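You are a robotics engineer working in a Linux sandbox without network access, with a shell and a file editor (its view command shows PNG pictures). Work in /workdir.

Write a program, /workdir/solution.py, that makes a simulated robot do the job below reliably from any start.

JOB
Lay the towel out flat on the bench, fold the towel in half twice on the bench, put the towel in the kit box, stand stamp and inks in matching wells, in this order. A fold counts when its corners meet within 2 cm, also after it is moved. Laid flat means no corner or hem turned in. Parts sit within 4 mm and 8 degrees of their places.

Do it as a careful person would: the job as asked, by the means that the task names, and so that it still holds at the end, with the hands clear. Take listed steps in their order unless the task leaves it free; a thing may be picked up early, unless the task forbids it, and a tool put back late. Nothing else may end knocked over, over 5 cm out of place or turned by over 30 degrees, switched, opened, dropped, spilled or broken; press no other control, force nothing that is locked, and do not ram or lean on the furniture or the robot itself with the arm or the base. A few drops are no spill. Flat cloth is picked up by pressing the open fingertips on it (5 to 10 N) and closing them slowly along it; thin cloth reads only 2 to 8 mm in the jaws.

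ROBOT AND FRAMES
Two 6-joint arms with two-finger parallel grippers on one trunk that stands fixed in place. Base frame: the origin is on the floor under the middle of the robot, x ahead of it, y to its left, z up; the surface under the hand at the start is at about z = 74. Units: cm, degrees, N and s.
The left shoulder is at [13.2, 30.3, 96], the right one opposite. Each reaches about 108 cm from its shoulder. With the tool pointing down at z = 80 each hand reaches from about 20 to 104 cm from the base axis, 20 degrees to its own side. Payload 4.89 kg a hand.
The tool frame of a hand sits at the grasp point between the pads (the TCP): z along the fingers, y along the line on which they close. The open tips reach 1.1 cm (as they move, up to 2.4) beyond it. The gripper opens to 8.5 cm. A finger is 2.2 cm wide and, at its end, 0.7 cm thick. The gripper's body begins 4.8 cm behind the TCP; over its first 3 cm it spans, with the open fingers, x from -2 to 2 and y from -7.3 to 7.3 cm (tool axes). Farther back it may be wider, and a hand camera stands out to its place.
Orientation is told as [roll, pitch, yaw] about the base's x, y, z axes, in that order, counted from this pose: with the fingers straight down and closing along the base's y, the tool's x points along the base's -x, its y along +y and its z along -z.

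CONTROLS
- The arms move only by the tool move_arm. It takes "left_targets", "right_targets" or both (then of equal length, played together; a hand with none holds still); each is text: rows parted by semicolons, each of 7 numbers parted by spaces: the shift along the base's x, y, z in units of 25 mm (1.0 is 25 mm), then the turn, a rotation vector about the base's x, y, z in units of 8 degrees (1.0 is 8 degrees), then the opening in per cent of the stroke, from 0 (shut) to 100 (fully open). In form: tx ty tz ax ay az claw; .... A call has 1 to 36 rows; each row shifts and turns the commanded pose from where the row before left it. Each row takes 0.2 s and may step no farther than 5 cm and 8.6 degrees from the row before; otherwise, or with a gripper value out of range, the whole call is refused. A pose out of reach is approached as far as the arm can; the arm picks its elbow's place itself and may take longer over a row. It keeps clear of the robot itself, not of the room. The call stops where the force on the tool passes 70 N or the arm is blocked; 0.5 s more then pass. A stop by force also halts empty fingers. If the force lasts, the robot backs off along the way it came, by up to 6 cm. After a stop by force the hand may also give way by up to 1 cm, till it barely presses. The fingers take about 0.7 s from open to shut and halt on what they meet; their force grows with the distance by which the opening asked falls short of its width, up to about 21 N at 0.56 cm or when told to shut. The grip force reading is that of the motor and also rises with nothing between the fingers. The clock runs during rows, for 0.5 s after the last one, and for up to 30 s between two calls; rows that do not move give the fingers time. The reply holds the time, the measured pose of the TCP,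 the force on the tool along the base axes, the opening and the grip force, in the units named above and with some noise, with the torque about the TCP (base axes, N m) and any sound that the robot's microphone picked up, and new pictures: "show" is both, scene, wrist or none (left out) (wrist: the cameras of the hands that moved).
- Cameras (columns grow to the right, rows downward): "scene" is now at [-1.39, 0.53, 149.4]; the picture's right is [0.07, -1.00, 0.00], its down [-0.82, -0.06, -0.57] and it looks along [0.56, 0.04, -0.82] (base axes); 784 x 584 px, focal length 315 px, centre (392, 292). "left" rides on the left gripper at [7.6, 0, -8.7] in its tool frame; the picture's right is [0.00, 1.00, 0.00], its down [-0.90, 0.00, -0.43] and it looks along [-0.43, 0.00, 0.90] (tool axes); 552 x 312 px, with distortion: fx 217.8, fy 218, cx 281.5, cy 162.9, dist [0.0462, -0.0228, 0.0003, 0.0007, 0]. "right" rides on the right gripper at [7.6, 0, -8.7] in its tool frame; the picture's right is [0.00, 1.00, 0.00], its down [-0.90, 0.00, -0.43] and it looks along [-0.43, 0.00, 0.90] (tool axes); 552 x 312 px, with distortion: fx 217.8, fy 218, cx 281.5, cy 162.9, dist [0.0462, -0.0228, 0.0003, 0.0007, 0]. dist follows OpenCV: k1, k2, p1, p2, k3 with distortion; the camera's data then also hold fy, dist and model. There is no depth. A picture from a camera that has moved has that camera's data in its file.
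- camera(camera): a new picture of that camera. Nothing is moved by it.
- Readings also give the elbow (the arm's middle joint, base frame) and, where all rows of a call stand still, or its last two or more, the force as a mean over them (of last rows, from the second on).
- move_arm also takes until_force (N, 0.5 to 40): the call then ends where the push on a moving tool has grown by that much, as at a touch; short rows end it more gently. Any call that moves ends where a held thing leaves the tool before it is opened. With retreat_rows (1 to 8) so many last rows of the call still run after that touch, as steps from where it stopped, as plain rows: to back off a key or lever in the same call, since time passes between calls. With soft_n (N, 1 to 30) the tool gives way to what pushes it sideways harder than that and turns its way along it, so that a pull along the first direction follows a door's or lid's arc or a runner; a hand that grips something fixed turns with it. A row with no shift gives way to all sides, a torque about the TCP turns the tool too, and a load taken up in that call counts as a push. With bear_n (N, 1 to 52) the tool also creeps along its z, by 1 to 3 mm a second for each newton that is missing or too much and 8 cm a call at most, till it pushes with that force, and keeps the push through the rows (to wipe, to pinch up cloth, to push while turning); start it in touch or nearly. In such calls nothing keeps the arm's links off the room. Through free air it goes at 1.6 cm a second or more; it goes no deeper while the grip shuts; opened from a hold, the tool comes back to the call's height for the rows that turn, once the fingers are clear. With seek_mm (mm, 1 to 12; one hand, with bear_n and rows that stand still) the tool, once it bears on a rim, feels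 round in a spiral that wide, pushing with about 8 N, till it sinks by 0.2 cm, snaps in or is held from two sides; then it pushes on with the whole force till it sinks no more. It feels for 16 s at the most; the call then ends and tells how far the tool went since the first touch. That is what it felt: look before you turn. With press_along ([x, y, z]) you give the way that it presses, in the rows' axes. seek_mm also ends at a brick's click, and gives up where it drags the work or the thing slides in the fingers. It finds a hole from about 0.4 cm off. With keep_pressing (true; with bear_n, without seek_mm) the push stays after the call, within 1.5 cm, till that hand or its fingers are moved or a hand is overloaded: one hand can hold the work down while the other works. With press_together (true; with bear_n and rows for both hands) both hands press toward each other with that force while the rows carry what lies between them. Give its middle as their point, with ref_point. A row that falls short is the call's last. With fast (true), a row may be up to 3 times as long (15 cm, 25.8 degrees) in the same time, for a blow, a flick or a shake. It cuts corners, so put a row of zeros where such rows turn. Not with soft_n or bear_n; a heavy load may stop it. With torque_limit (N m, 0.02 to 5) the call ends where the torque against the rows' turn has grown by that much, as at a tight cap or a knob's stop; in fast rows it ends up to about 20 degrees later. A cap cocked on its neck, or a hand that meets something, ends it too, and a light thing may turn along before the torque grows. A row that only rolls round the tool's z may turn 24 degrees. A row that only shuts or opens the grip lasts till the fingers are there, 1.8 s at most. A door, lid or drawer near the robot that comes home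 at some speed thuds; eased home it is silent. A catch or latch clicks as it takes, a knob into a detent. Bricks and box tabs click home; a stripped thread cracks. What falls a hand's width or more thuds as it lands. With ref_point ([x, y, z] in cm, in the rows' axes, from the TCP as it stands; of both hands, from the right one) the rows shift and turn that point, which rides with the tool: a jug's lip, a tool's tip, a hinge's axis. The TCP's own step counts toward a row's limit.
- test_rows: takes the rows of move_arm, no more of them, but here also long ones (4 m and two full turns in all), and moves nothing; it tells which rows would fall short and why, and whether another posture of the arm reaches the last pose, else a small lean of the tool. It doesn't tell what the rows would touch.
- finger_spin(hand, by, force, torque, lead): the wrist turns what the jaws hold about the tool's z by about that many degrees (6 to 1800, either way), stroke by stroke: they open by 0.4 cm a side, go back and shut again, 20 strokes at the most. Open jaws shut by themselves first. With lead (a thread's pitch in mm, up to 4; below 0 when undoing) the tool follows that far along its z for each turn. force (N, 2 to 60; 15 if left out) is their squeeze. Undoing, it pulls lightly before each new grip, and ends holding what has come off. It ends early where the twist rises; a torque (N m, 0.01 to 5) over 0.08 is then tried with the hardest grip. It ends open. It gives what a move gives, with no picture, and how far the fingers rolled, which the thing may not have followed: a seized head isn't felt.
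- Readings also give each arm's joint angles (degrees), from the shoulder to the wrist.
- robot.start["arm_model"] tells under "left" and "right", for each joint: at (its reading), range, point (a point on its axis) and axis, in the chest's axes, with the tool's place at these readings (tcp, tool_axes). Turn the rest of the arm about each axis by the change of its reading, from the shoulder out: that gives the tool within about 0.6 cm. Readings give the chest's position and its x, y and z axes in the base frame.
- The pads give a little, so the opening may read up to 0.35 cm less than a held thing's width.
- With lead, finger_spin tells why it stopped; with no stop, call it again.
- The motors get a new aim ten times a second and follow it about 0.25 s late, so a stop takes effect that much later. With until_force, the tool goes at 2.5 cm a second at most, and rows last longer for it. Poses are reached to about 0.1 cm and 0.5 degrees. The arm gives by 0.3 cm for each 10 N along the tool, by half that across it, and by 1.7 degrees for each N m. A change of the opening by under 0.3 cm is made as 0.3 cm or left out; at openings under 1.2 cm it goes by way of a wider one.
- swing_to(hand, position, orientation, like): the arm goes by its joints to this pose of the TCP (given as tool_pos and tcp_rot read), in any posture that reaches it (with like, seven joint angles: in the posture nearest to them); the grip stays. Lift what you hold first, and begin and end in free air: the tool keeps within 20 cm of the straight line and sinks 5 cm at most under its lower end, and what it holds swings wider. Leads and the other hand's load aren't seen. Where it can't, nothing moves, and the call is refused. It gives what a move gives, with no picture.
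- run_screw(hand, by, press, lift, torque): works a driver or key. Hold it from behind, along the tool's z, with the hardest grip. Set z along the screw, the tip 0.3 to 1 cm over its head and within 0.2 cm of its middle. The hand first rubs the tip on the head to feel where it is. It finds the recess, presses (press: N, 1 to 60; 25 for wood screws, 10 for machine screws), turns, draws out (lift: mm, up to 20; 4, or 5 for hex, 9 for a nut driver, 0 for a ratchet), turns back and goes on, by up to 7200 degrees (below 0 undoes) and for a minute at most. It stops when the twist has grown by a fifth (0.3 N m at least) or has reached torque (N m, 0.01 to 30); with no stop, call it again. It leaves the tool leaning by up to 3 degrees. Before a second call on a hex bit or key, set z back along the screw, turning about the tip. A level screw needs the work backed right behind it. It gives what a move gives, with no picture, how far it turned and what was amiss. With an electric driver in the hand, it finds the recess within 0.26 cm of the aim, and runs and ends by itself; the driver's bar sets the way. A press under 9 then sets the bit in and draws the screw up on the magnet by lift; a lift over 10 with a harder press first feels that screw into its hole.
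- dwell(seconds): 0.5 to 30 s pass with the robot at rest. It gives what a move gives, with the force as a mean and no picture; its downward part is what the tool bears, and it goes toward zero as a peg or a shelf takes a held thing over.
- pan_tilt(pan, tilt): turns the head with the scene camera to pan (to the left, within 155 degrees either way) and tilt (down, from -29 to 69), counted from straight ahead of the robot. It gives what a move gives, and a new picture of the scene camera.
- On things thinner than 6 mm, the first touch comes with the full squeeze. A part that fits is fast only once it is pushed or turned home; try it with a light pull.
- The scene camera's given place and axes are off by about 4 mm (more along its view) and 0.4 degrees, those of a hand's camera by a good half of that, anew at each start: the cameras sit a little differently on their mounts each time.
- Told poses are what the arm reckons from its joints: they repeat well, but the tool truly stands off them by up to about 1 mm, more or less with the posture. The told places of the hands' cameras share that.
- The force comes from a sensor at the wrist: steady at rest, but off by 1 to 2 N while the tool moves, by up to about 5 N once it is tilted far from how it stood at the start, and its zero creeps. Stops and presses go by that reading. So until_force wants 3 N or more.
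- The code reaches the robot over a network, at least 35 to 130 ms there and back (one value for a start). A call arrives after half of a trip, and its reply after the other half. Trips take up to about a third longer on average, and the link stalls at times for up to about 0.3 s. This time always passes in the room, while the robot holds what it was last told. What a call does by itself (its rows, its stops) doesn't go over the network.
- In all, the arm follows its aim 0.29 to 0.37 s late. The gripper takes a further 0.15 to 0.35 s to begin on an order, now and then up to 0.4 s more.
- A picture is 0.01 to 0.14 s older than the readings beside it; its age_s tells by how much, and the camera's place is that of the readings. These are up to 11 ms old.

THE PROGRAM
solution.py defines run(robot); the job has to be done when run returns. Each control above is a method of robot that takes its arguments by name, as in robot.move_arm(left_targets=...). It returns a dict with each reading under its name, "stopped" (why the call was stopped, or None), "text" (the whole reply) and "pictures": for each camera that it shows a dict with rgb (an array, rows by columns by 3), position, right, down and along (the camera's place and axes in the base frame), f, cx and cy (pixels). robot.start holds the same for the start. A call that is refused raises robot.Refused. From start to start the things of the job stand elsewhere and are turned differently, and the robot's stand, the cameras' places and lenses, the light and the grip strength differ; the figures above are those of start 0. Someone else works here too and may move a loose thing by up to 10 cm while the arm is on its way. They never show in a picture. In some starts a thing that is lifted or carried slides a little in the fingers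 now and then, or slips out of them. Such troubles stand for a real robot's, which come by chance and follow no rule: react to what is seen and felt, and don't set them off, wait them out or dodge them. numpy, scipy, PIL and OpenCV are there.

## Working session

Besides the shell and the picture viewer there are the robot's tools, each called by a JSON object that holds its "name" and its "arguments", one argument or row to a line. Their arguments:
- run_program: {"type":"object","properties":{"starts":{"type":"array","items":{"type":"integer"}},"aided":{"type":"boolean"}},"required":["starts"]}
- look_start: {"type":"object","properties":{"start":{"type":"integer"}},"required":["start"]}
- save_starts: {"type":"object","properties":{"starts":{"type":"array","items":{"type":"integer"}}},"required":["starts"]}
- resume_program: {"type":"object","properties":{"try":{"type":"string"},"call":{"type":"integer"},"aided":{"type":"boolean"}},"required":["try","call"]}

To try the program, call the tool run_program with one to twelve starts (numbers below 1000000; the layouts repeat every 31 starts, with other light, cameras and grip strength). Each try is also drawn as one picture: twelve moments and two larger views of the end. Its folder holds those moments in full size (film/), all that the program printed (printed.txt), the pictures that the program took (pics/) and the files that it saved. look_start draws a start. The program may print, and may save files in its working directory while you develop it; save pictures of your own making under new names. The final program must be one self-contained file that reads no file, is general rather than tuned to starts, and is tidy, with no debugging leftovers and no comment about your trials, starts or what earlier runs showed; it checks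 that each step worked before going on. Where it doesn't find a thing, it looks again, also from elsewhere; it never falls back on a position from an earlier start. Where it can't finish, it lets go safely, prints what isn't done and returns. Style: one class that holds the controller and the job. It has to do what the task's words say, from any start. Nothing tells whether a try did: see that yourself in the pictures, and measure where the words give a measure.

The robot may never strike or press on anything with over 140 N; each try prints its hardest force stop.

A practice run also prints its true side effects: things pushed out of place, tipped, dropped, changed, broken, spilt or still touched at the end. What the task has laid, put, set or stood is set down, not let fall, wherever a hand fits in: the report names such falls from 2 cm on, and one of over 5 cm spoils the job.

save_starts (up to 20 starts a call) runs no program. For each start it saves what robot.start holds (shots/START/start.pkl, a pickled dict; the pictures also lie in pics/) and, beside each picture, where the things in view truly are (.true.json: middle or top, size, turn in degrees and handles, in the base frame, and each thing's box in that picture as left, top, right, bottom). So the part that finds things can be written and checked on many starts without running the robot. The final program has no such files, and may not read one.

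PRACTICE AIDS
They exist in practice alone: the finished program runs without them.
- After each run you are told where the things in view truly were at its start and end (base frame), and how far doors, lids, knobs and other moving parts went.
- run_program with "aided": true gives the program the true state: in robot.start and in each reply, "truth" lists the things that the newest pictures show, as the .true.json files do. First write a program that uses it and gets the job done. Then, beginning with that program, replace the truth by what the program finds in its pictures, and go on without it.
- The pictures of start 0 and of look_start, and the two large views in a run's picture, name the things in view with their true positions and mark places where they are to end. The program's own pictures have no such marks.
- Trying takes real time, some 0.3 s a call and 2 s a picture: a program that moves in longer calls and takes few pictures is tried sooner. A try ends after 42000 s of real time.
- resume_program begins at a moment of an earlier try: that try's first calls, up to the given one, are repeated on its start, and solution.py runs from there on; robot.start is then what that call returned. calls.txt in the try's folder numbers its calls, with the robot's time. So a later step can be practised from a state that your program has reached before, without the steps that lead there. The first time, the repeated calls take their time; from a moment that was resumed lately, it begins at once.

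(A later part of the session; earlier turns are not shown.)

```bash
cd /workdir && sed -i "s/^    s=''$/    s=top=first=''/" tmp/pr.py && python3 tmp/pr.py 068 072 075 080; sed -n '/^113 /,/^134 /p' runs/080_start5/log.txt | grep -v '^>>' | cut -d' ' -f1,4- | cut -c1-150 | sed 's/pinch_ruck\///; s/pick_up\///'
```

```text
068:1   top  l  P.42>.42 g0.46 | lip 2.9
072:2   top 1.4 r  P.56>.56 g0.4 | lip 1.7
072:3   top 1.5 l  P.59>.59 g0.36 | lip 1.6
072:7   top 1.6 r  P.55>.2 g0.23 | lip 1.9
072:9   top 1.4 r  P.39>.39 g0.47 | lip 1.8
072:12  top 1.7 r  P.51>.49 g0.32 | lip 1.8
072:25  top 1.2 l  P.35>.35 g0.45 | lip 2.4
072:26  top 1.8 r  P.68>.32 g1.04 | lip 2.1
075:0   top 1.3 l  P.43>.43 g0.4 | lip 2.2
075:3   top 1.9 l  P.56>.56 g0.2 g0.25 g0.25 | lip 1.6
075:4   top 1.8 r  P.48>.44 g1.08 g1.08 g1.08 | lip 1.8
075:7   top 1.9 l  P.51>.51 g0.43 | lip 2.0
075:9   top 2.3 r  P.21>.21 P.36>.36 g0.88 g0.39 | lip 3.8
075:16  top 1.7 l  P.38>.35 g1.09 g0.51 | lip 2.3
075:17  top 1.8 r  P.75>.31 P.36>.36 g0.44 | lip 3.7
075:22  top 2.2 l  P.48>.45 g0.36 | lip 1.5
075:26  top 1.8 l  P.58>.58 g0.36 | lip 1.9
075:29  top 2.1 r  P.36>.36 g0.51 | lip 2.4
080:1   top 1.6 l  P.46>.46 g1.1 g0.46 | lip 3.3
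080:2   top 1.8 r  P.64>.24 P.32>.32 g0.4 | lip 4.3
080:5   top 1.8 r  P.55>.33 P.59>.33 P.33>.33 g1.08 g0.48 | lip 6.6
080:5   top 1.5 r  P.64>.35 P.53>.35 g0.4 | lip 3.9
080:6   top 1.9 r  P.4>.4 g0.36 | lip 2.6
080:6   top 1.6 r  P.84>.44 P.84>.56 g0.44 | lip 4.3
080:8   top 2.2 l  P.65>.31 P.37>.37 g0.48 | lip 4.5
080:8   top 2.5 l  P.37>.37 g0.41 | lip 2.8
080:11  top 1.4 l  P.34>.27 P.49>.46 g0.95 g0.8 g0.42 | lip 5.5
080:11  top 1.7 l  P.68>.42 g0.49 | lip 1.8
080:13  top 0.8 l  P.2>.2 P.35>.35 g0.4 | lip 4.0
080:13  top 1.3 l  P.55>.33 P.35>.35 g1.17 g1.12 g0.4 | lip 5.5
080:16  top 1.8 r  P.35>.35 g0.38 | lip 2.9
080:25  top 0.9 l  P.32>.32 g0.38 | lip 1.9
080:25  top 1.3 r  P.35>.35 g0.35 | lip 2.1
113 fold_across/travel  l[76.7,25.8,87.1,-1.8,-6.9,0.2] F[-2.0,-0.1,-0.4] w4.6 r[63.6,2.4,87.0,-1.8,7.0,-0.3] F[-0.3,-0.1,-0.2] w4.64 
114 fold_across/pick_up  l[76.7,13.9,81.0,-1.8,-13.8,0.5] F[-1.6,-0.2,-0.9] w4.6 r[63.5,14.2,80.9,-1.9,14.0,-0.4] F[-0.3,-0.6,-0.3] w4.64 
115 pinch_ridge  r[63.5,14.3,76.5,-1.9,13.9,-0.5] F[-0.6,-0.4,-0.2] w4.64 
116 pinch_ridge/settle  r[63.6,14.3,74.2,-1.9,13.9,-0.5] F[-0.3,-0.3,1.1] w4.64 stopped in row 9 (right hand): the force on the tool change
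117 pinch_ridge/stroke  r[63.7,14.3,74.4,-1.8,14.5,-0.5] F[0.1,-2.1,11.0] w0.55 
118 fold_across/pinch_ruck  l[76.6,13.9,81.0,-1.8,-13.8,0.5] F[-1.4,-0.5,-0.4] w8.01 r[63.6,14.2,77.8,-1.8,14.2,-0.6] F[-0.4,0.1,-0.6] w0.33 
119 pinch_ridge  r[63.5,14.3,76.5,-1.9,14.0,-0.2] F[-0.5,-0.3,0.2] w5.37 
120 pinch_ridge/settle  r[63.6,14.3,74.1,-1.8,13.9,-0.6] F[-0.4,0.0,0.9] w5.37 stopped in row 9 (right hand): the force on the tool changed
121 pinch_ridge/stroke  r[63.6,14.2,74.5,-1.8,14.0,-0.8] F[0.5,-1.6,9.3] w0.59 
122 fold_across/pinch_ruck  l[76.6,13.9,81.0,-1.8,-13.8,0.5] F[-1.3,-0.4,-0.6] w8.01 r[63.5,14.2,77.8,-1.9,13.9,-0.5] F[-0.4,-0.2,-0.8] w0.33 
123 pinch_ridge  r[63.5,14.3,76.5,-1.7,13.8,-0.5] F[-0.1,-0.3,0.4] w5.81 
124 pinch_ridge/settle  r[63.5,14.3,74.0,-1.7,13.8,-0.5] F[-0.6,-0.3,1.0] w5.81 stopped in row 9 (right hand): the force on the tool change
125 pinch_ridge/stroke  r[63.7,14.3,74.5,-1.8,14.3,-0.6] F[0.4,-1.9,9.2] w0.33 
126 fold_across/pinch_ruck  l[76.6,13.9,81.0,-1.8,-13.8,0.5] F[-1.2,-0.4,-0.4] w8.01 r[63.5,14.2,77.8,-1.8,14.1,-0.5] F[-0.4,-0.3,-0.8] w0.33 
127 fold_across/pinch_ruck  l[76.6,13.9,75.3,-1.8,-13.8,0.5] F[-1.8,-0.8,-0.3] w8.01 
128 set_jaws  l[76.6,13.9,75.3,-1.8,-13.8,0.5] F[-1.4,-0.1,0.0] w1.08 
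129 lift  l[76.6,13.9,77.3,-1.8,-14.2,0.5] F[-1.0,-0.6,-1.0] w8.07 
130 lift  r[63.6,14.2,79.3,-1.8,14.1,-0.5] F[-0.3,-0.3,-1.1] w0.33 
131 fold_across/pinch_ruck  l[76.6,13.7,75.5,-1.8,-13.7,0.4] F[-1.4,-0.9,0.0] w8.07 
132 set_jaws  l[76.6,13.7,75.5,-1.8,-13.7,0.4] F[-1.7,-0.6,0.0] w0.48 
133 fold_across scene 
134 fold_across/fly  l[76.6,13.8,80.0,-1.8,-13.7,0.4] F[-1.7,-0.8,-1.3] w0.48 r[63.6,14.2,80.1,-1.8,14.1,-0.5] F[-0.3,-0.3,-0.6] w0.33 
```

```bash
cd /workdir && cp dev/r.py tmp/r_pat.py && python3 dev/save.py 080_start25:128 080_start25:121 080_start25:110 080_start25:89 080_start13:276 080_start11:119 080_start5:112 && cat > dev/r.py <<'EOF'
OPS=''
@resumed
def run(j):
    j.limit=5000; T0=time.time()
    way=np.array([0,-1.]); hem=np.array([1.,0]); A=np.array([[*way,0],[*hem,0],[0,0,1]]); order=[3,0,1,2]
    P={'left':j.at([50.8,-3],74,0,(7,0)),'right':j.at([64,-3],74,180,(-7,0))}; O=np.array([48.6,-3,74.1]); Hh=23.8
    def tl(p,t): return j.pose_of(p[:3],j.turn_of(j.at(p,0,0,-t*way))*j.turn_of(p))
    at=lambda L,s=0:{h:[tl(j.shifted(P[h],a*way-(h=='right')*s*hem,74+z),(t if h=='right' else min(t,t-15))) for a,z,t in L] for h in HANDS}
    def C(): return ((np.array(j.truth['towel']['own_corners'])-O)@A.T)[order]
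    def K(tag):
        k=C(); F=lambda v:' '.join('%.1f'%x for x in v); D=k[:,None]-k[None]
        print(tag,j.n,'x',F(k[:,0]),'y',F(k[:,1]),'z',F(k[:,2]),'gap %.1f/%.1f'%(np.linalg.norm(D[...,:2],axis=2).max(),np.linalg.norm(D,axis=2).max()),'top %.1f'%(j.truth['towel']['top_z']-74),j.width('left'),j.width('right'),j.state['stopped'] or '')
    def hang(first=0,s=0): j.move(at(([] if first else [(-5,9,10),(-17,Hh,10)])+[(-30,Hh,10)],s),step=2,ease=5); K('hang')
    def land(*L,s=0):
        j.play(at([(-37,Hh,10),(-28,Hh-1,10),(-19,Hh-8,10)],s),[1,1,1],fast=True)
        for l in L: j.move(at([l],s),step=1.6,ease=3); K(' laid %s'%(l,))
    def free():
        j.set_jaws(HANDS,2.5); j.move({h:[j.pose(h)-[*7*j.fingers_of(j.pose(h)),0,0,0]] for h in HANDS},step=2.5); K('free'); j.picture('right'); j.picture('left')
    def nip(a,z,t,op,end):
        j.move(at([(a,5,t),(a,z,t)]),step=2,opening=op); K(' down'); j.picture('right'); j.opening.update(left=0,right=0)
        rows={h:j.rows_along(h,np.linspace(j.pose(h),at([end])[h][0],9)) for h in HANDS}
        for h in HANDS: rows[h][:,6]=np.linspace(op/.085,0,9)[1:]; rows[h]=np.vstack([rows[h],np.zeros((3,7))])
        j.send(rows); K('nipped'); j.picture('right')
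    def mv(*L): j.move(at(L),step=1.6,ease=3); K('moved %s'%(L[-1],))
    j.picture('scene')
    exec(OPS,dict(globals(),**locals()))
    print(time.strftime('%T',time.gmtime(T0)),time.strftime('%T',time.gmtime()))
EOF
dev/v.sh "OPS='hang(1);land((-3,5,15),(0,3.5,15),(3,3.5,15),(3,3.5,45));hang(0,1.2);land((0,3.5,15),s=1.2);hang();land((0,3,30));free();nip(2,.6,20,3.5,(1,.7,20));mv((4,5,30),(20,5.5,30));mv((34,4.5,30),(42,4,30));free()'"
```

```text
13:57:09
```

{"name": "resume_program", "arguments": {
  "try": "080_start25",
  "call": 121,
  "aided": true
}}

```text
start 25: the program ran to its end; ended at 369 s after 22 calls; force stops 0; side effects: towel is still touched; picture: runs/083_start25/film.png
truly, at the start (base frame, cm): towel middle [76.7, 16.5, 76.3], its own corners [[73.8, 28.4, 74.1], [82.9, 17.0, 74.1], [65.1, 9.1, 74.1], [75.8, 28.2, 74.4]], 16% lying open; bench top [82.3, -39.5, 74.0], turned -90.0 degrees; kit box top [58.8, -31.2, 74.5], turned -90.0 degrees; dot stamp middle [60.2, -56.6, 77.6], turned 173.0 degrees; red ink pot middle [66.8, -57.3, 76.9], turned -97.0 degrees; yellow ink pot middle [53.7, -55.8, 76.9], turned -97.0 degrees; green ink pot middle [48.0, -56.3, 76.9], turned -50.0 degrees; blue ink pot middle [73.3, -58.1, 76.9], turned -97.0 degrees; kit box middle [58.8, -34.5, 75.8], turned -90.0 degrees; ink tray middle [60.2, -56.6, 74.5], turned -97.0 degrees
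truly, at the end (base frame, cm): towel middle [60.9, 7.7, 75.4], its own corners [[67.9, 16.6, 75.1], [67.7, 17.5, 74.1], [68.2, 17.5, 75.4], [69.0, 14.8, 74.4]], 18% lying open; kit box top [58.8, -31.2, 74.5], turned -90.0 degrees; kit box middle [58.8, -34.5, 75.8], turned -90.0 degrees
hang 2 x -27.9 -29.5 -29.6 -30.5 y 17.8 17.0 16.5 18.4 z 2.0 1.6 1.5 2.4 gap 2.7/2.7 top 25.6 0.32 0.38 
 laid (-3, 5, 15) 4 x -21.5 -22.2 -22.8 -22.1 y 18.5 17.8 18.6 20.2 z 0.1 0.4 0.0 0.1 gap 2.4/2.4 top 6.8 0.32 0.38 
 laid (0, 3.5, 15) 5 x -19.4 -20.1 -20.7 -20.0 y 18.1 17.4 18.3 19.8 z 0.1 0.4 0.0 0.2 gap 2.4/2.4 top 5.3 0.32 0.38 
 laid (3, 3.5, 15) 6 x -16.6 -17.3 -17.9 -17.2 y 17.7 17.0 17.9 19.4 z 0.1 0.3 0.0 0.1 gap 2.4/2.4 top 5.2 0.32 0.38 
 laid (3, 3.5, 45) 8 x -6.8 -7.3 -7.2 -2.0 y 25.7 25.5 26.7 28.1 z 0.2 0.6 0.0 0.0 gap 5.9/5.9 top 7.8 0.0 0.38 stopped in row 3 (left hand): the held thing left the tool; the commanded pose is now the measured one
hang 10 x -32.0 -32.9 -32.5 -33.0 y 18.6 17.8 18.9 16.2 z 2.7 2.6 2.5 2.7 gap 2.7/2.8 top 25.4 0.0 0.35 
 laid (0, 3.5, 15) 12 x -15.7 -19.5 -19.9 -19.7 y 19.3 18.9 19.6 19.9 z 0.3 0.4 0.0 0.7 gap 4.2/4.2 top 5.1 0.0 0.35 
hang 13 x -26.4 -28.8 -29.0 -30.1 y 18.4 18.3 18.0 18.7 z 2.7 2.2 1.8 2.8 gap 3.7/3.7 top 25.4 0.0 0.35 
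 laid (0, 3, 30) 15 x -17.8 -19.5 -20.4 -20.4 y 20.4 19.3 19.1 19.5 z 0.3 1.1 0.1 1.4 gap 2.9/3.0 top 4.5 0.0 0.35 
free 17 x -17.8 -19.6 -20.5 -20.5 y 20.4 19.3 19.1 19.6 z 0.3 1.0 0.0 1.3 gap 3.0/3.0 top 3.5 2.48 2.48 
 down 20 x -17.8 -19.6 -20.5 -20.5 y 20.4 19.3 19.1 19.6 z 0.3 1.0 0.0 1.3 gap 3.0/3.0 top 3.5 3.46 3.46 
EXC Refused: row 1 steps farther than a row can; nothing moved
```

```bash
cd /workdir && cut -d' ' -f1,5- runs/083_start25/log.txt | sed -n '7,24p' | sed 's/F\[[^]]*\]//g' | cut -c1-120; ls runs/083_start25/pics/*.png | tr '\n' ' '
```

```text
6  l[50.8,-6.0,77.4,-0.2,7.2,-0.3]  w0.32 r[64.0,-6.0,77.5,180.8,-7.4,15.0]  w0.38 
7  l[52.9,-5.7,78.0,-0.7,10.2,22.8]  w0.24 r[62.2,-5.9,77.0,-87.1,-11.3,37.0]  w0.38 
8  l[50.4,-6.2,77.5,-1.3,6.6,24.4]  w0.0 r[64.4,-6.0,77.6,-111.8,-7.1,38.5]  w0.38 stopped in row 3 (left hand): the hel
9  l[50.8,1.2,82.4,0.1,6.8,-1.8]  w0.0 r[63.1,1.2,82.4,150.1,-7.0,12.8]  w0.35 
10  l[50.8,27.0,97.8,0.3,7.1,-5.1]  w0.0 r[62.7,27.1,97.8,180.9,-6.3,11.4]  w0.35 
11  l[50.8,34.0,97.8,0.3,7.1,-5.2]  w0.0 r[62.7,28.2,97.8,180.6,-6.0,11.5]  w0.35 
12  l[50.7,-3.0,77.5,0.2,7.0,0.2]  w0.0 r[62.7,-3.0,77.5,181.1,-7.0,14.8]  w0.35 
13  l[50.9,27.0,97.8,-0.0,7.0,-5.0]  w0.0 r[64.0,26.9,97.9,180.3,-5.1,12.5]  w0.35 
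14  l[50.8,34.1,97.8,0.6,7.2,-5.0]  w0.0 r[63.9,28.0,97.8,180.4,-5.0,12.5]  w0.35 
15  l[50.7,-3.0,77.0,-0.8,7.0,15.0]  w0.0 r[64.0,-3.0,77.1,182.0,-7.4,29.4]  w0.35 
16  l[50.7,-3.0,77.0,-0.8,7.0,15.0]  w2.48 r[64.0,-3.0,77.1,182.0,-7.4,29.4]  w2.48 
17  l[50.0,-4.8,83.7,-0.8,7.0,15.0]  w2.48 r[64.9,-6.5,83.1,182.0,-7.4,29.4]  w2.48 
18 right 
19 left 
20  l[50.8,-5.0,74.5,-0.6,7.3,4.9]  w3.46 r[64.0,-5.0,74.8,181.4,-7.1,20.0]  w3.46 
21 right 
REFUSED 1 steps farther than a row can; nothing moved
Traceback last):
runs/083_start25/pics/153_scene.png runs/083_start25/pics/173_right.png runs/083_start25/pics/174_left.png runs/083_start25/pics/176_right.png 
```

```bash
cd /workdir && python3 - <<'EOF'
import sys; sys.path.insert(0,'dev'); from ed import *
sub('dev/r.py',"    def tl(p,t): return j.pose_of(p[:3],j.turn_of(j.at(p,0,0,-t*way))*j.turn_of(p))","    def tl(p,t):\n        q=j.pose_of(p[:3],j.turn_of(j.at(p,0,0,-t*way))*j.turn_of(p)); q[3]=p[3]+j.wrap(q[3]-p[3]); return q")
EOF
dev/v.sh "OPS='hang(1);land((0,3.5,15));hang(0,1.2);land((0,3.5,15),s=1.2);hang();land((0,3,20));free();nip(1.5,.6,20,3.5,(.7,.7,20));mv((4,5,20),(20,5.5,20));mv((34,4.5,15),(42,4,10));free()'"
```

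```text
14:13:06
```

{"name": "resume_program", "arguments": {
  "try": "080_start25",
  "call": 121,
  "aided": true
}}

```text
start 25: the program ran to its end; ended at 372 s after 25 calls; force stops 0; side effects: none; picture: runs/084_start25/film.png
truly, at the start (base frame, cm): towel middle [76.7, 16.5, 76.3], its own corners [[73.8, 28.4, 74.1], [82.9, 17.0, 74.1], [65.1, 9.1, 74.1], [75.8, 28.2, 74.4]], 16% lying open; bench top [82.3, -39.5, 74.0], turned -90.0 degrees; kit box top [58.8, -31.2, 74.5], turned -90.0 degrees; dot stamp middle [60.2, -56.6, 77.6], turned 173.0 degrees; red ink pot middle [66.8, -57.3, 76.9], turned -97.0 degrees; yellow ink pot middle [53.7, -55.8, 76.9], turned -97.0 degrees; green ink pot middle [48.0, -56.3, 76.9], turned -50.0 degrees; blue ink pot middle [73.3, -58.1, 76.9], turned -97.0 degrees; kit box middle [58.8, -34.5, 75.8], turned -90.0 degrees; ink tray middle [60.2, -56.6, 74.5], turned -97.0 degrees
truly, at the end (base frame, cm): towel middle [58.8, -38.8, 76.0], its own corners [[67.9, -34.6, 75.7], [68.0, -33.1, 77.0], [71.1, -37.9, 74.6], [66.9, -34.7, 74.8]], 18% lying open; kit box top [58.2, -43.4, 74.5], turned -92.0 degrees; dot stamp middle [59.9, -64.7, 77.6], turned 178.0 degrees; red ink pot middle [66.5, -64.9, 76.9], turned -92.0 degrees; yellow ink pot middle [53.3, -64.5, 76.9], turned -92.0 degrees; green ink pot middle [47.6, -65.5, 76.9], turned -45.0 degrees; blue ink pot middle [73.1, -65.1, 76.9], turned -92.0 degrees; kit box middle [58.1, -46.7, 75.8], turned -92.0 degrees; ink tray middle [59.9, -64.8, 74.5], turned -92.0 degrees
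hang 2 x -28.0 -29.7 -29.8 -30.7 y 17.8 17.1 16.5 18.4 z 2.0 1.6 1.5 2.4 gap 2.8/2.8 top 25.6 0.32 0.38 
 laid (0, 3.5, 15) 4 x -18.0 -19.5 -20.4 -19.6 y 19.1 18.5 18.8 20.3 z 0.0 0.2 0.0 0.7 gap 2.4/2.4 top 5.3 0.32 0.38 
hang 5 x -29.5 -30.9 -30.9 -32.0 y 16.6 16.7 16.3 18.3 z 1.9 1.7 1.4 2.7 gap 3.0/3.1 top 25.6 0.32 0.38 
 laid (0, 3.5, 15) 7 x -18.5 -20.0 -20.9 -20.4 y 18.2 17.9 17.0 18.4 z 0.0 0.4 0.0 0.5 gap 2.7/2.7 top 5.3 0.32 0.38 
hang 8 x -29.8 -31.0 -30.9 -32.1 y 17.4 17.5 16.6 18.4 z 1.9 1.7 1.3 2.5 gap 2.5/2.6 top 25.6 0.32 0.38 
 laid (0, 3, 20) 10 x -19.1 -19.2 -20.3 -19.8 y 19.0 18.7 18.0 20.1 z 0.0 1.4 0.3 1.8 gap 2.2/2.6 top 4.7 0.32 0.38 
free 12 x -19.1 -19.2 -20.4 -19.9 y 19.0 18.7 18.0 20.1 z 0.0 1.4 0.3 1.8 gap 2.2/2.6 top 2.4 2.52 2.48 
 down 15 x -19.1 -19.2 -20.4 -20.0 y 19.0 18.7 18.0 20.1 z 0.0 1.4 0.3 1.8 gap 2.1/2.6 top 2.3 3.53 3.46 
nipped 17 x -19.5 -19.8 -20.8 -20.1 y 18.6 18.4 17.6 19.7 z 0.0 1.3 0.2 1.7 gap 2.2/2.7 top 2.3 0.35 0.32 
moved (20, 5.5, 20) 20 x 12.4 11.8 10.7 15.0 y 20.6 21.0 20.9 21.6 z 0.0 0.5 0.0 0.0 gap 4.4/4.4 top 7.1 0.24 0.24 
moved (42, 4, 10) 21 x 31.7 31.7 30.1 34.7 y 18.1 19.1 19.3 22.2 z 1.2 2.0 3.3 0.5 gap 5.4/6.1 top 5.6 0.24 0.24 
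free 23 x 31.7 31.6 30.1 34.9 y 18.3 19.3 19.4 22.5 z 0.7 1.6 2.9 0.5 gap 5.7/6.2 top 5.4 2.55 2.52 
14:13:46 14:19:04
```

```bash
cd /workdir && cut -d' ' -f1,2,5- runs/084_start25/log.txt | sed -n '16,24p' | cut -c1-170; ls runs/084_start25/pics/*.png | tr '\n' ' '; python3 - <<'EOF'
import cv2,glob,numpy as np,os
fs=sorted(glob.glob('/workdir/runs/084_start25/film/*')); print(len(fs),[os.path.basename(f) for f in fs])
EOF
```

```text
15 t348  l[50.8,-4.5,74.6,-0.3,7.0,5.1] F[-0.7,0.2,-0.8] w3.53 r[64.0,-4.5,74.8,181.2,-7.4,19.7] F[-0.8,-0.3,4.1] w3.46 
16 t348 right 
17 t351  l[50.9,-3.7,74.7,-0.3,7.0,5.1] F[-0.5,-0.6,-0.6] w0.35 r[64.1,-3.7,74.8,181.3,-7.1,20.3] F[-1.2,-1.6,6.2] w0.32 
18 t351 right 
19 t359  l[52.0,-17.4,79.4,0.1,8.7,4.9] F[32.2,3.2,-4.1] w0.28 r[62.7,-17.6,78.8,-59.6,-9.7,19.9] F[-33.1,-2.7,3.6] w0.24 
20 t363  l[50.2,-23.1,79.5,-0.6,6.3,4.9] F[13.8,1.9,-0.3] w0.24 r[64.5,-23.1,79.5,-178.4,-9.3,17.5] F[-14.3,0.5,0.2] w0.24 
21 t368  l[50.5,-45.0,77.9,0.4,9.2,-10.5] F[6.2,1.4,-1.2] w0.24 r[64.3,-45.0,78.1,-179.6,-6.4,10.1] F[-6.3,-0.2,-0.1] w0.24 
22 t370  l[50.6,-45.0,77.9,0.4,9.3,-10.4] F[-0.2,0.2,-1.5] w2.55 r[64.2,-45.1,78.0,-179.8,-6.9,10.2] F[-0.2,0.1,0.3] w2.52 
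23 t372  l[49.1,-43.9,84.7,-0.0,8.6,-10.8] F[-1.1,0.8,-1.7] w2.55 r[65.4,-46.3,85.0,-179.7,-6.0,10.0] F[0.1,0.0,-0.3] w2.52 
runs/084_start25/pics/154_scene.png runs/084_start25/pics/168_right.png runs/084_start25/pics/169_left.png runs/084_start25/pics/171_right.png runs/084_start25/pics/173_right.png runs/084_start25/pics/180_right.png runs/084_start25/pics/181_left.png 12 ['00_295s.png', '01_295s.png', '02_302s.png', '03_302s.png', '04_321s.png', '05_321s.png', '06_343s.png', '07_343s.png', '08_363s.png', '09_363s.png', '10_372s.png', '11_372s.png']
```

View /workdir/runs/084_start25/film.png

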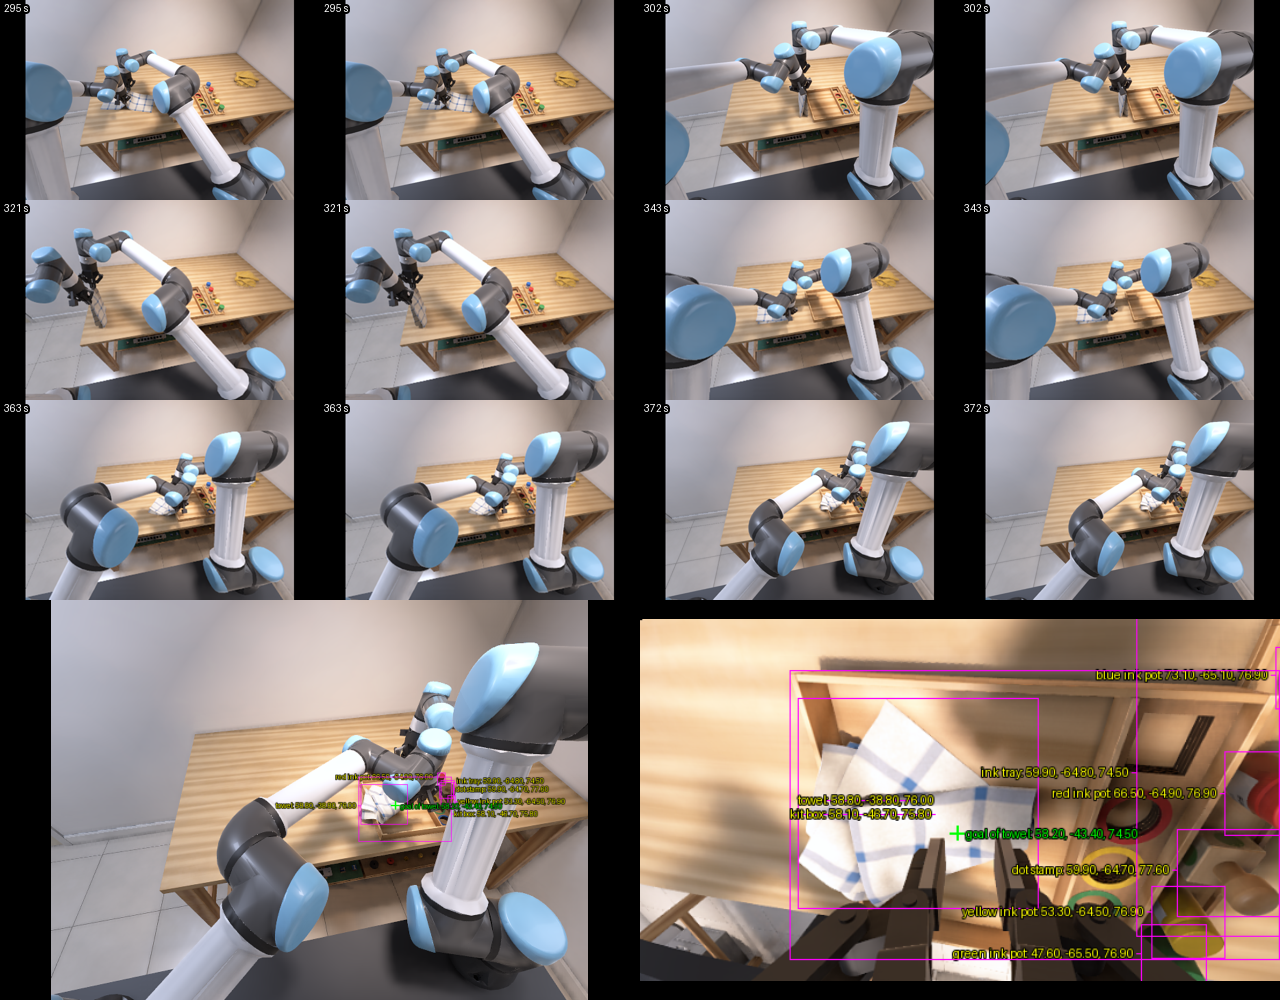

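```bash
cd /workdir && dev/v.sh "OPS='hang(1);land((0,3,20));free();P.update(left=j.at([50.8,-3],74,0,(14,0)),right=j.at([64,-3],74,0,(-14,0)));j.move({\"right\":[j.at([72,-8],86,90),j.at([72,-8],86,0)]});nip(1.5,.6,20,3.5,(.7,.7,20));mv((4,5,20),(18,5.5,20));mv((30,4.5,15));mv((40,4,10));free()'"
```

```text
14:19:39
```

{"name": "resume_program", "arguments": {
  "try": "080_start25",
  "call": 121,
  "aided": true
}}

```text
start 25: the program ran to its end; ended at 343 s after 20 calls; force stops 0; side effects: none; picture: runs/085_start25/film.png
truly, at the start (base frame, cm): towel middle [76.7, 16.5, 76.3], its own corners [[73.8, 28.4, 74.1], [82.9, 17.0, 74.1], [65.1, 9.1, 74.1], [75.8, 28.2, 74.4]], 16% lying open; bench top [82.3, -39.5, 74.0], turned -90.0 degrees; kit box top [58.8, -31.2, 74.5], turned -90.0 degrees; dot stamp middle [60.2, -56.6, 77.6], turned 173.0 degrees; red ink pot middle [66.8, -57.3, 76.9], turned -97.0 degrees; yellow ink pot middle [53.7, -55.8, 76.9], turned -97.0 degrees; green ink pot middle [48.0, -56.3, 76.9], turned -50.0 degrees; blue ink pot middle [73.3, -58.1, 76.9], turned -97.0 degrees; kit box middle [58.8, -34.5, 75.8], turned -90.0 degrees; ink tray middle [60.2, -56.6, 74.5], turned -97.0 degrees
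truly, at the end (base frame, cm): towel middle [59.2, -33.8, 75.2], its own corners [[67.8, -23.3, 74.8], [68.0, -23.1, 74.9], [68.9, -23.7, 75.4], [67.7, -23.6, 74.6]], 23% lying open; bench top [82.3, -39.5, 74.0], turned -90.0 degrees; kit box top [58.7, -32.5, 74.5], turned -90.0 degrees; dot stamp middle [60.2, -56.6, 77.6], turned 173.0 degrees; red ink pot middle [66.8, -57.3, 76.9], turned -97.0 degrees; yellow ink pot middle [53.7, -55.8, 76.9], turned -97.0 degrees; green ink pot middle [48.0, -56.3, 76.9], turned -50.0 degrees; blue ink pot middle [73.3, -58.1, 76.9], turned -97.0 degrees; kit box middle [58.8, -35.8, 75.8], turned -90.0 degrees; ink tray middle [60.2, -56.6, 74.5], turned -97.0 degrees
hang 2 x -27.9 -29.6 -29.7 -30.5 y 17.7 16.9 16.4 18.2 z 2.0 1.6 1.5 2.4 gap 2.6/2.7 top 25.6 0.32 0.38 
 laid (0, 3, 20) 4 x -18.4 -19.8 -20.8 -20.0 y 18.9 18.4 18.6 20.2 z 0.0 0.4 0.0 0.8 gap 2.4/2.4 top 4.8 0.32 0.38 
free 6 x -18.4 -19.9 -20.8 -20.1 y 18.9 18.4 18.6 20.2 z 0.0 0.4 0.0 0.8 gap 2.4/2.4 top 2.2 2.52 2.48 
 down 10 x -18.4 -19.9 -20.8 -20.1 y 18.9 18.4 18.6 20.2 z 0.0 0.4 0.0 0.8 gap 2.4/2.4 top 2.2 3.53 3.53 
nipped 12 x -18.5 -20.0 -20.9 -19.8 y 18.8 18.2 18.5 19.9 z 0.0 0.4 0.0 0.9 gap 2.4/2.4 top 2.5 0.35 0.84 
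moved (18, 5.5, 20) 14 x -0.7 -2.2 -2.5 -1.2 y 18.9 18.3 18.6 20.0 z 0.0 0.0 0.0 0.7 gap 2.0/2.1 top 7.1 0.35 0.38 
moved (30, 4.5, 15) 15 x 13.6 12.7 12.6 12.9 y 19.4 19.3 19.7 20.8 z 0.0 0.0 0.0 1.2 gap 1.6/2.0 top 6.4 0.35 0.38 
moved (40, 4, 10) 16 x 20.6 20.4 20.1 20.7 y 19.1 19.2 19.4 20.3 z 0.5 0.7 0.8 1.3 gap 1.2/1.4 top 6.0 0.35 0.38 
free 18 x 20.6 20.3 20.1 20.7 y 19.1 19.2 19.4 20.3 z 0.5 0.7 0.8 1.3 gap 1.2/1.4 top 5.4 2.55 2.48 
14:20:16 14:22:55
```

```bash
cd /workdir && ls runs/085_start25/pics/*.png | sed 's/.*\///' | tr '\n' ' '; python3 - <<'EOF'
import cv2,glob,numpy as np,os
fs=sorted(glob.glob('runs/085_start25/pics/*t.png'))+sorted(glob.glob('runs/084_start25/pics/17[13]*t.png'))
I=[cv2.resize(cv2.imread(f)[60:312,100:452],None,fx=1.1,fy=1.1) for f in fs if '_' in f]
I=[I[i] for i in (0,2,3,6,7,4)]
os.remove('tmp/a.png'); cv2.imwrite('tmp/a.png',np.vstack([np.hstack(I[i:i+3]) for i in (0,3)]))
EOF
```

```text
154_scene.png 161_right.png 162_left.png 165_right.png 167_right.png 174_right.png 175_left.png 
```

View /workdir/tmp/a.png

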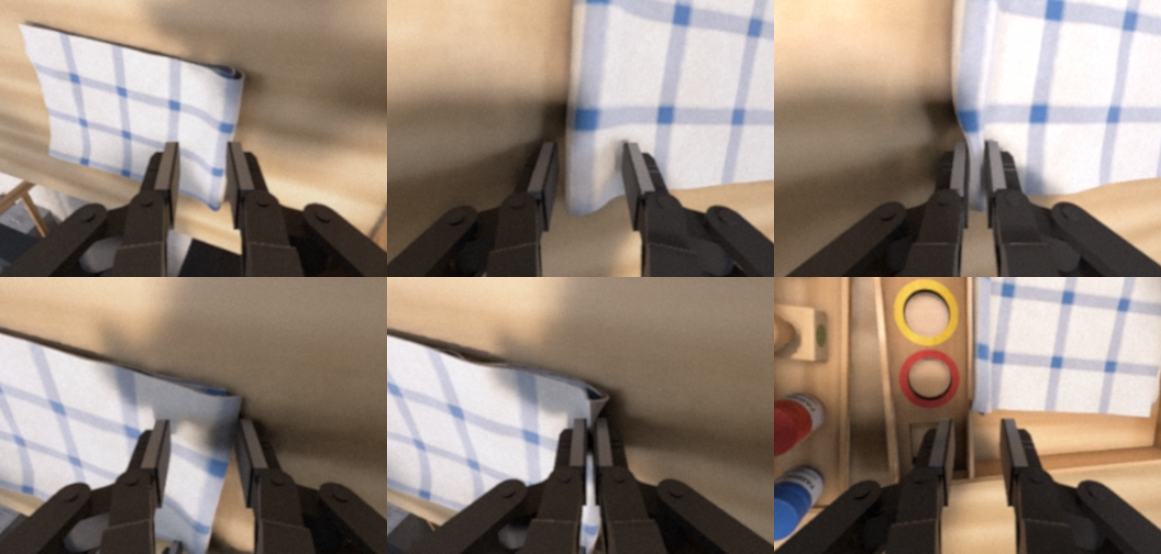

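```bash
cd /workdir && python3 - <<'EOF'
import sys; sys.path.insert(0,'dev'); from ed import *
sub('dev/r.py',"    j.picture('scene')\n","""    def turn(): P.update(left=j.at([50.8,-3],74,0,(14,0)),right=j.at([64,-3],74,0,(-14,0))); j.move({"right":[j.at([72,-8],86,90),j.at([72,-8],86,0)]})
    j.picture('scene')
""")
EOF
dev/v.sh "OPS='hang(1);land((0,3,20));free();turn();nip(1.5,.6,20,3.5,(.7,.7,20));mv((0,8,15),(-6,27,15),(10,25,15));mv((17,22,15),(35,8.4,15),(40,4,10));free()'"
```

```text
14:23:47
```

{"name": "resume_program", "arguments": {
  "try": "080_start25",
  "call": 121,
  "aided": true
}}

```text
start 25: the program ran to its end; ended at 346 s after 19 calls; force stops 0; side effects: none; picture: runs/086_start25/film.png
truly, at the start (base frame, cm): towel middle [76.7, 16.5, 76.3], its own corners [[73.8, 28.4, 74.1], [82.9, 17.0, 74.1], [65.1, 9.1, 74.1], [75.8, 28.2, 74.4]], 16% lying open; bench top [82.3, -39.5, 74.0], turned -90.0 degrees; kit box top [58.8, -31.2, 74.5], turned -90.0 degrees; dot stamp middle [60.2, -56.6, 77.6], turned 173.0 degrees; red ink pot middle [66.8, -57.3, 76.9], turned -97.0 degrees; yellow ink pot middle [53.7, -55.8, 76.9], turned -97.0 degrees; green ink pot middle [48.0, -56.3, 76.9], turned -50.0 degrees; blue ink pot middle [73.3, -58.1, 76.9], turned -97.0 degrees; kit box middle [58.8, -34.5, 75.8], turned -90.0 degrees; ink tray middle [60.2, -56.6, 74.5], turned -97.0 degrees
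truly, at the end (base frame, cm): towel middle [59.3, -33.9, 75.2], its own corners [[68.6, -24.1, 75.1], [68.1, -23.2, 75.0], [69.2, -24.1, 75.7], [68.4, -24.1, 74.9]], 23% lying open; bench top [82.3, -39.5, 74.0], turned -90.0 degrees; kit box top [59.0, -32.2, 74.5], turned -91.0 degrees; dot stamp middle [60.2, -56.6, 77.6], turned 173.0 degrees; red ink pot middle [66.8, -57.3, 76.9], turned -97.0 degrees; yellow ink pot middle [53.7, -55.8, 76.9], turned -97.0 degrees; green ink pot middle [48.0, -56.3, 76.9], turned -50.0 degrees; blue ink pot middle [73.3, -58.1, 76.9], turned -97.0 degrees; kit box middle [58.9, -35.5, 75.8], turned -91.0 degrees; ink tray middle [60.2, -56.6, 74.5], turned -97.0 degrees
hang 2 x -27.9 -29.6 -29.7 -30.5 y 17.7 16.9 16.4 18.2 z 2.0 1.6 1.5 2.4 gap 2.6/2.7 top 25.6 0.32 0.38 
 laid (0, 3, 20) 4 x -18.4 -19.8 -20.8 -20.0 y 18.9 18.4 18.6 20.2 z 0.0 0.4 0.0 0.8 gap 2.4/2.4 top 4.8 0.32 0.38 
free 6 x -18.4 -19.9 -20.8 -20.1 y 18.9 18.4 18.6 20.2 z 0.0 0.4 0.0 0.8 gap 2.4/2.4 top 2.2 2.52 2.48 
 down 10 x -18.4 -19.9 -20.8 -20.1 y 18.9 18.4 18.6 20.2 z 0.0 0.4 0.0 0.8 gap 2.4/2.4 top 2.2 3.53 3.53 
nipped 12 x -18.5 -19.9 -20.9 -19.9 y 18.8 18.3 18.5 19.8 z 0.0 0.4 0.0 0.9 gap 2.4/2.4 top 2.6 0.35 0.59 
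moved (10, 25, 15) 14 x 10.1 8.9 9.0 8.1 y 18.0 18.3 17.7 20.2 z 3.1 3.3 2.8 4.4 gap 3.0/3.2 top 26.6 0.35 0.38 
moved (40, 4, 10) 15 x 21.1 21.1 20.2 21.1 y 19.8 20.0 19.5 20.6 z 0.8 1.1 0.9 1.6 gap 1.4/1.6 top 6.0 0.35 0.38 
free 17 x 21.1 21.1 20.2 21.1 y 19.8 20.0 19.5 20.6 z 0.8 1.0 0.9 1.6 gap 1.4/1.6 top 5.7 2.45 2.52 
14:24:24 14:27:19
```

```bash
cd /workdir && dev/v.sh "OPS='hang(1);land((-6,3,20));free();turn();nip(-4.5,.6,20,3.5,(-5.3,.7,20));mv((-9,14,15));mv((-1,3,15));free();nip(.5,.6,20,3.5,(-.3,.7,20));mv((2,7,15),(6,3,15));free()'"
```

```text
14:27:36
```

{"name": "resume_program", "arguments": {
  "try": "080_start25",
  "call": 121,
  "aided": true
}}

```text
start 25: the program ran to its end; ended at 351 s after 28 calls; force stops 0; side effects: none; picture: runs/087_start25/film.png
truly, at the start (base frame, cm): towel middle [76.7, 16.5, 76.3], its own corners [[73.8, 28.4, 74.1], [82.9, 17.0, 74.1], [65.1, 9.1, 74.1], [75.8, 28.2, 74.4]], 16% lying open; bench top [82.3, -39.5, 74.0], turned -90.0 degrees; kit box top [58.8, -31.2, 74.5], turned -90.0 degrees; dot stamp middle [60.2, -56.6, 77.6], turned 173.0 degrees; red ink pot middle [66.8, -57.3, 76.9], turned -97.0 degrees; yellow ink pot middle [53.7, -55.8, 76.9], turned -97.0 degrees; green ink pot middle [48.0, -56.3, 76.9], turned -50.0 degrees; blue ink pot middle [73.3, -58.1, 76.9], turned -97.0 degrees; kit box middle [58.8, -34.5, 75.8], turned -90.0 degrees; ink tray middle [60.2, -56.6, 74.5], turned -97.0 degrees
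truly, at the end (base frame, cm): towel middle [58.2, 1.8, 74.3], its own corners [[64.7, 14.3, 74.2], [64.8, 14.6, 74.2], [67.9, 11.7, 74.1], [65.3, 12.8, 74.1]], 28% lying open; bench top [82.3, -39.5, 74.0], turned -90.0 degrees; kit box top [58.8, -31.2, 74.5], turned -90.0 degrees; kit box middle [58.8, -34.5, 75.8], turned -90.0 degrees
hang 2 x -28.0 -29.5 -29.7 -30.5 y 17.7 17.0 16.5 18.3 z 2.0 1.5 1.5 2.4 gap 2.6/2.6 top 25.6 0.32 0.38 
 laid (-6, 3, 20) 4 x -24.9 -26.4 -26.9 -26.0 y 18.5 18.1 18.4 20.1 z 0.0 0.0 0.0 0.4 gap 2.0/2.1 top 4.6 0.32 0.38 
free 6 x -24.9 -26.4 -26.9 -26.1 y 18.5 18.1 18.4 20.1 z 0.0 0.0 0.0 0.5 gap 2.0/2.1 top 2.3 2.52 2.48 
 down 10 x -24.9 -26.4 -26.9 -26.1 y 18.5 18.1 18.4 20.1 z 0.0 0.0 0.0 0.5 gap 2.0/2.1 top 2.3 3.53 3.53 
nipped 12 x -25.7 -27.2 -27.7 -26.0 y 18.0 17.5 17.8 19.9 z 0.0 0.1 0.0 0.5 gap 2.7/2.7 top 2.6 0.28 0.21 
moved (-9, 14, 15) 14 x -22.1 -23.6 -24.0 -22.1 y 17.5 17.1 17.4 19.4 z 0.0 0.0 0.0 0.4 gap 2.8/2.8 top 14.9 0.28 0.21 
moved (-1, 3, 15) 15 x -22.1 -23.6 -24.0 -21.8 y 17.2 16.7 16.9 19.4 z 0.0 0.0 0.0 0.0 gap 3.3/3.3 top 4.0 0.28 0.21 
free 17 x -22.1 -23.6 -24.0 -21.8 y 17.2 16.7 16.9 19.5 z 0.0 0.0 0.0 0.0 gap 3.4/3.4 top 2.3 2.48 2.48 
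 down 20 x -22.1 -23.6 -24.0 -21.8 y 17.2 16.7 16.9 19.5 z 0.0 0.0 0.0 0.0 gap 3.4/3.4 top 2.3 3.46 3.53 
nipped 22 x -22.1 -23.5 -23.9 -21.1 y 17.0 16.4 16.5 19.5 z 0.0 0.0 0.1 0.0 gap 4.1/4.1 top 2.1 0.35 0.28 
moved (6, 3, 15) 24 x -15.8 -17.2 -17.6 -14.7 y 16.7 16.1 16.2 19.3 z 0.0 0.1 0.1 0.0 gap 4.2/4.2 top 3.9 0.35 0.21 
free 26 x -15.8 -17.3 -17.6 -14.7 y 16.7 16.1 16.2 19.3 z 0.0 0.1 0.1 0.0 gap 4.2/4.2 top 2.0 2.55 2.52 
14:28:18 14:31:24
```

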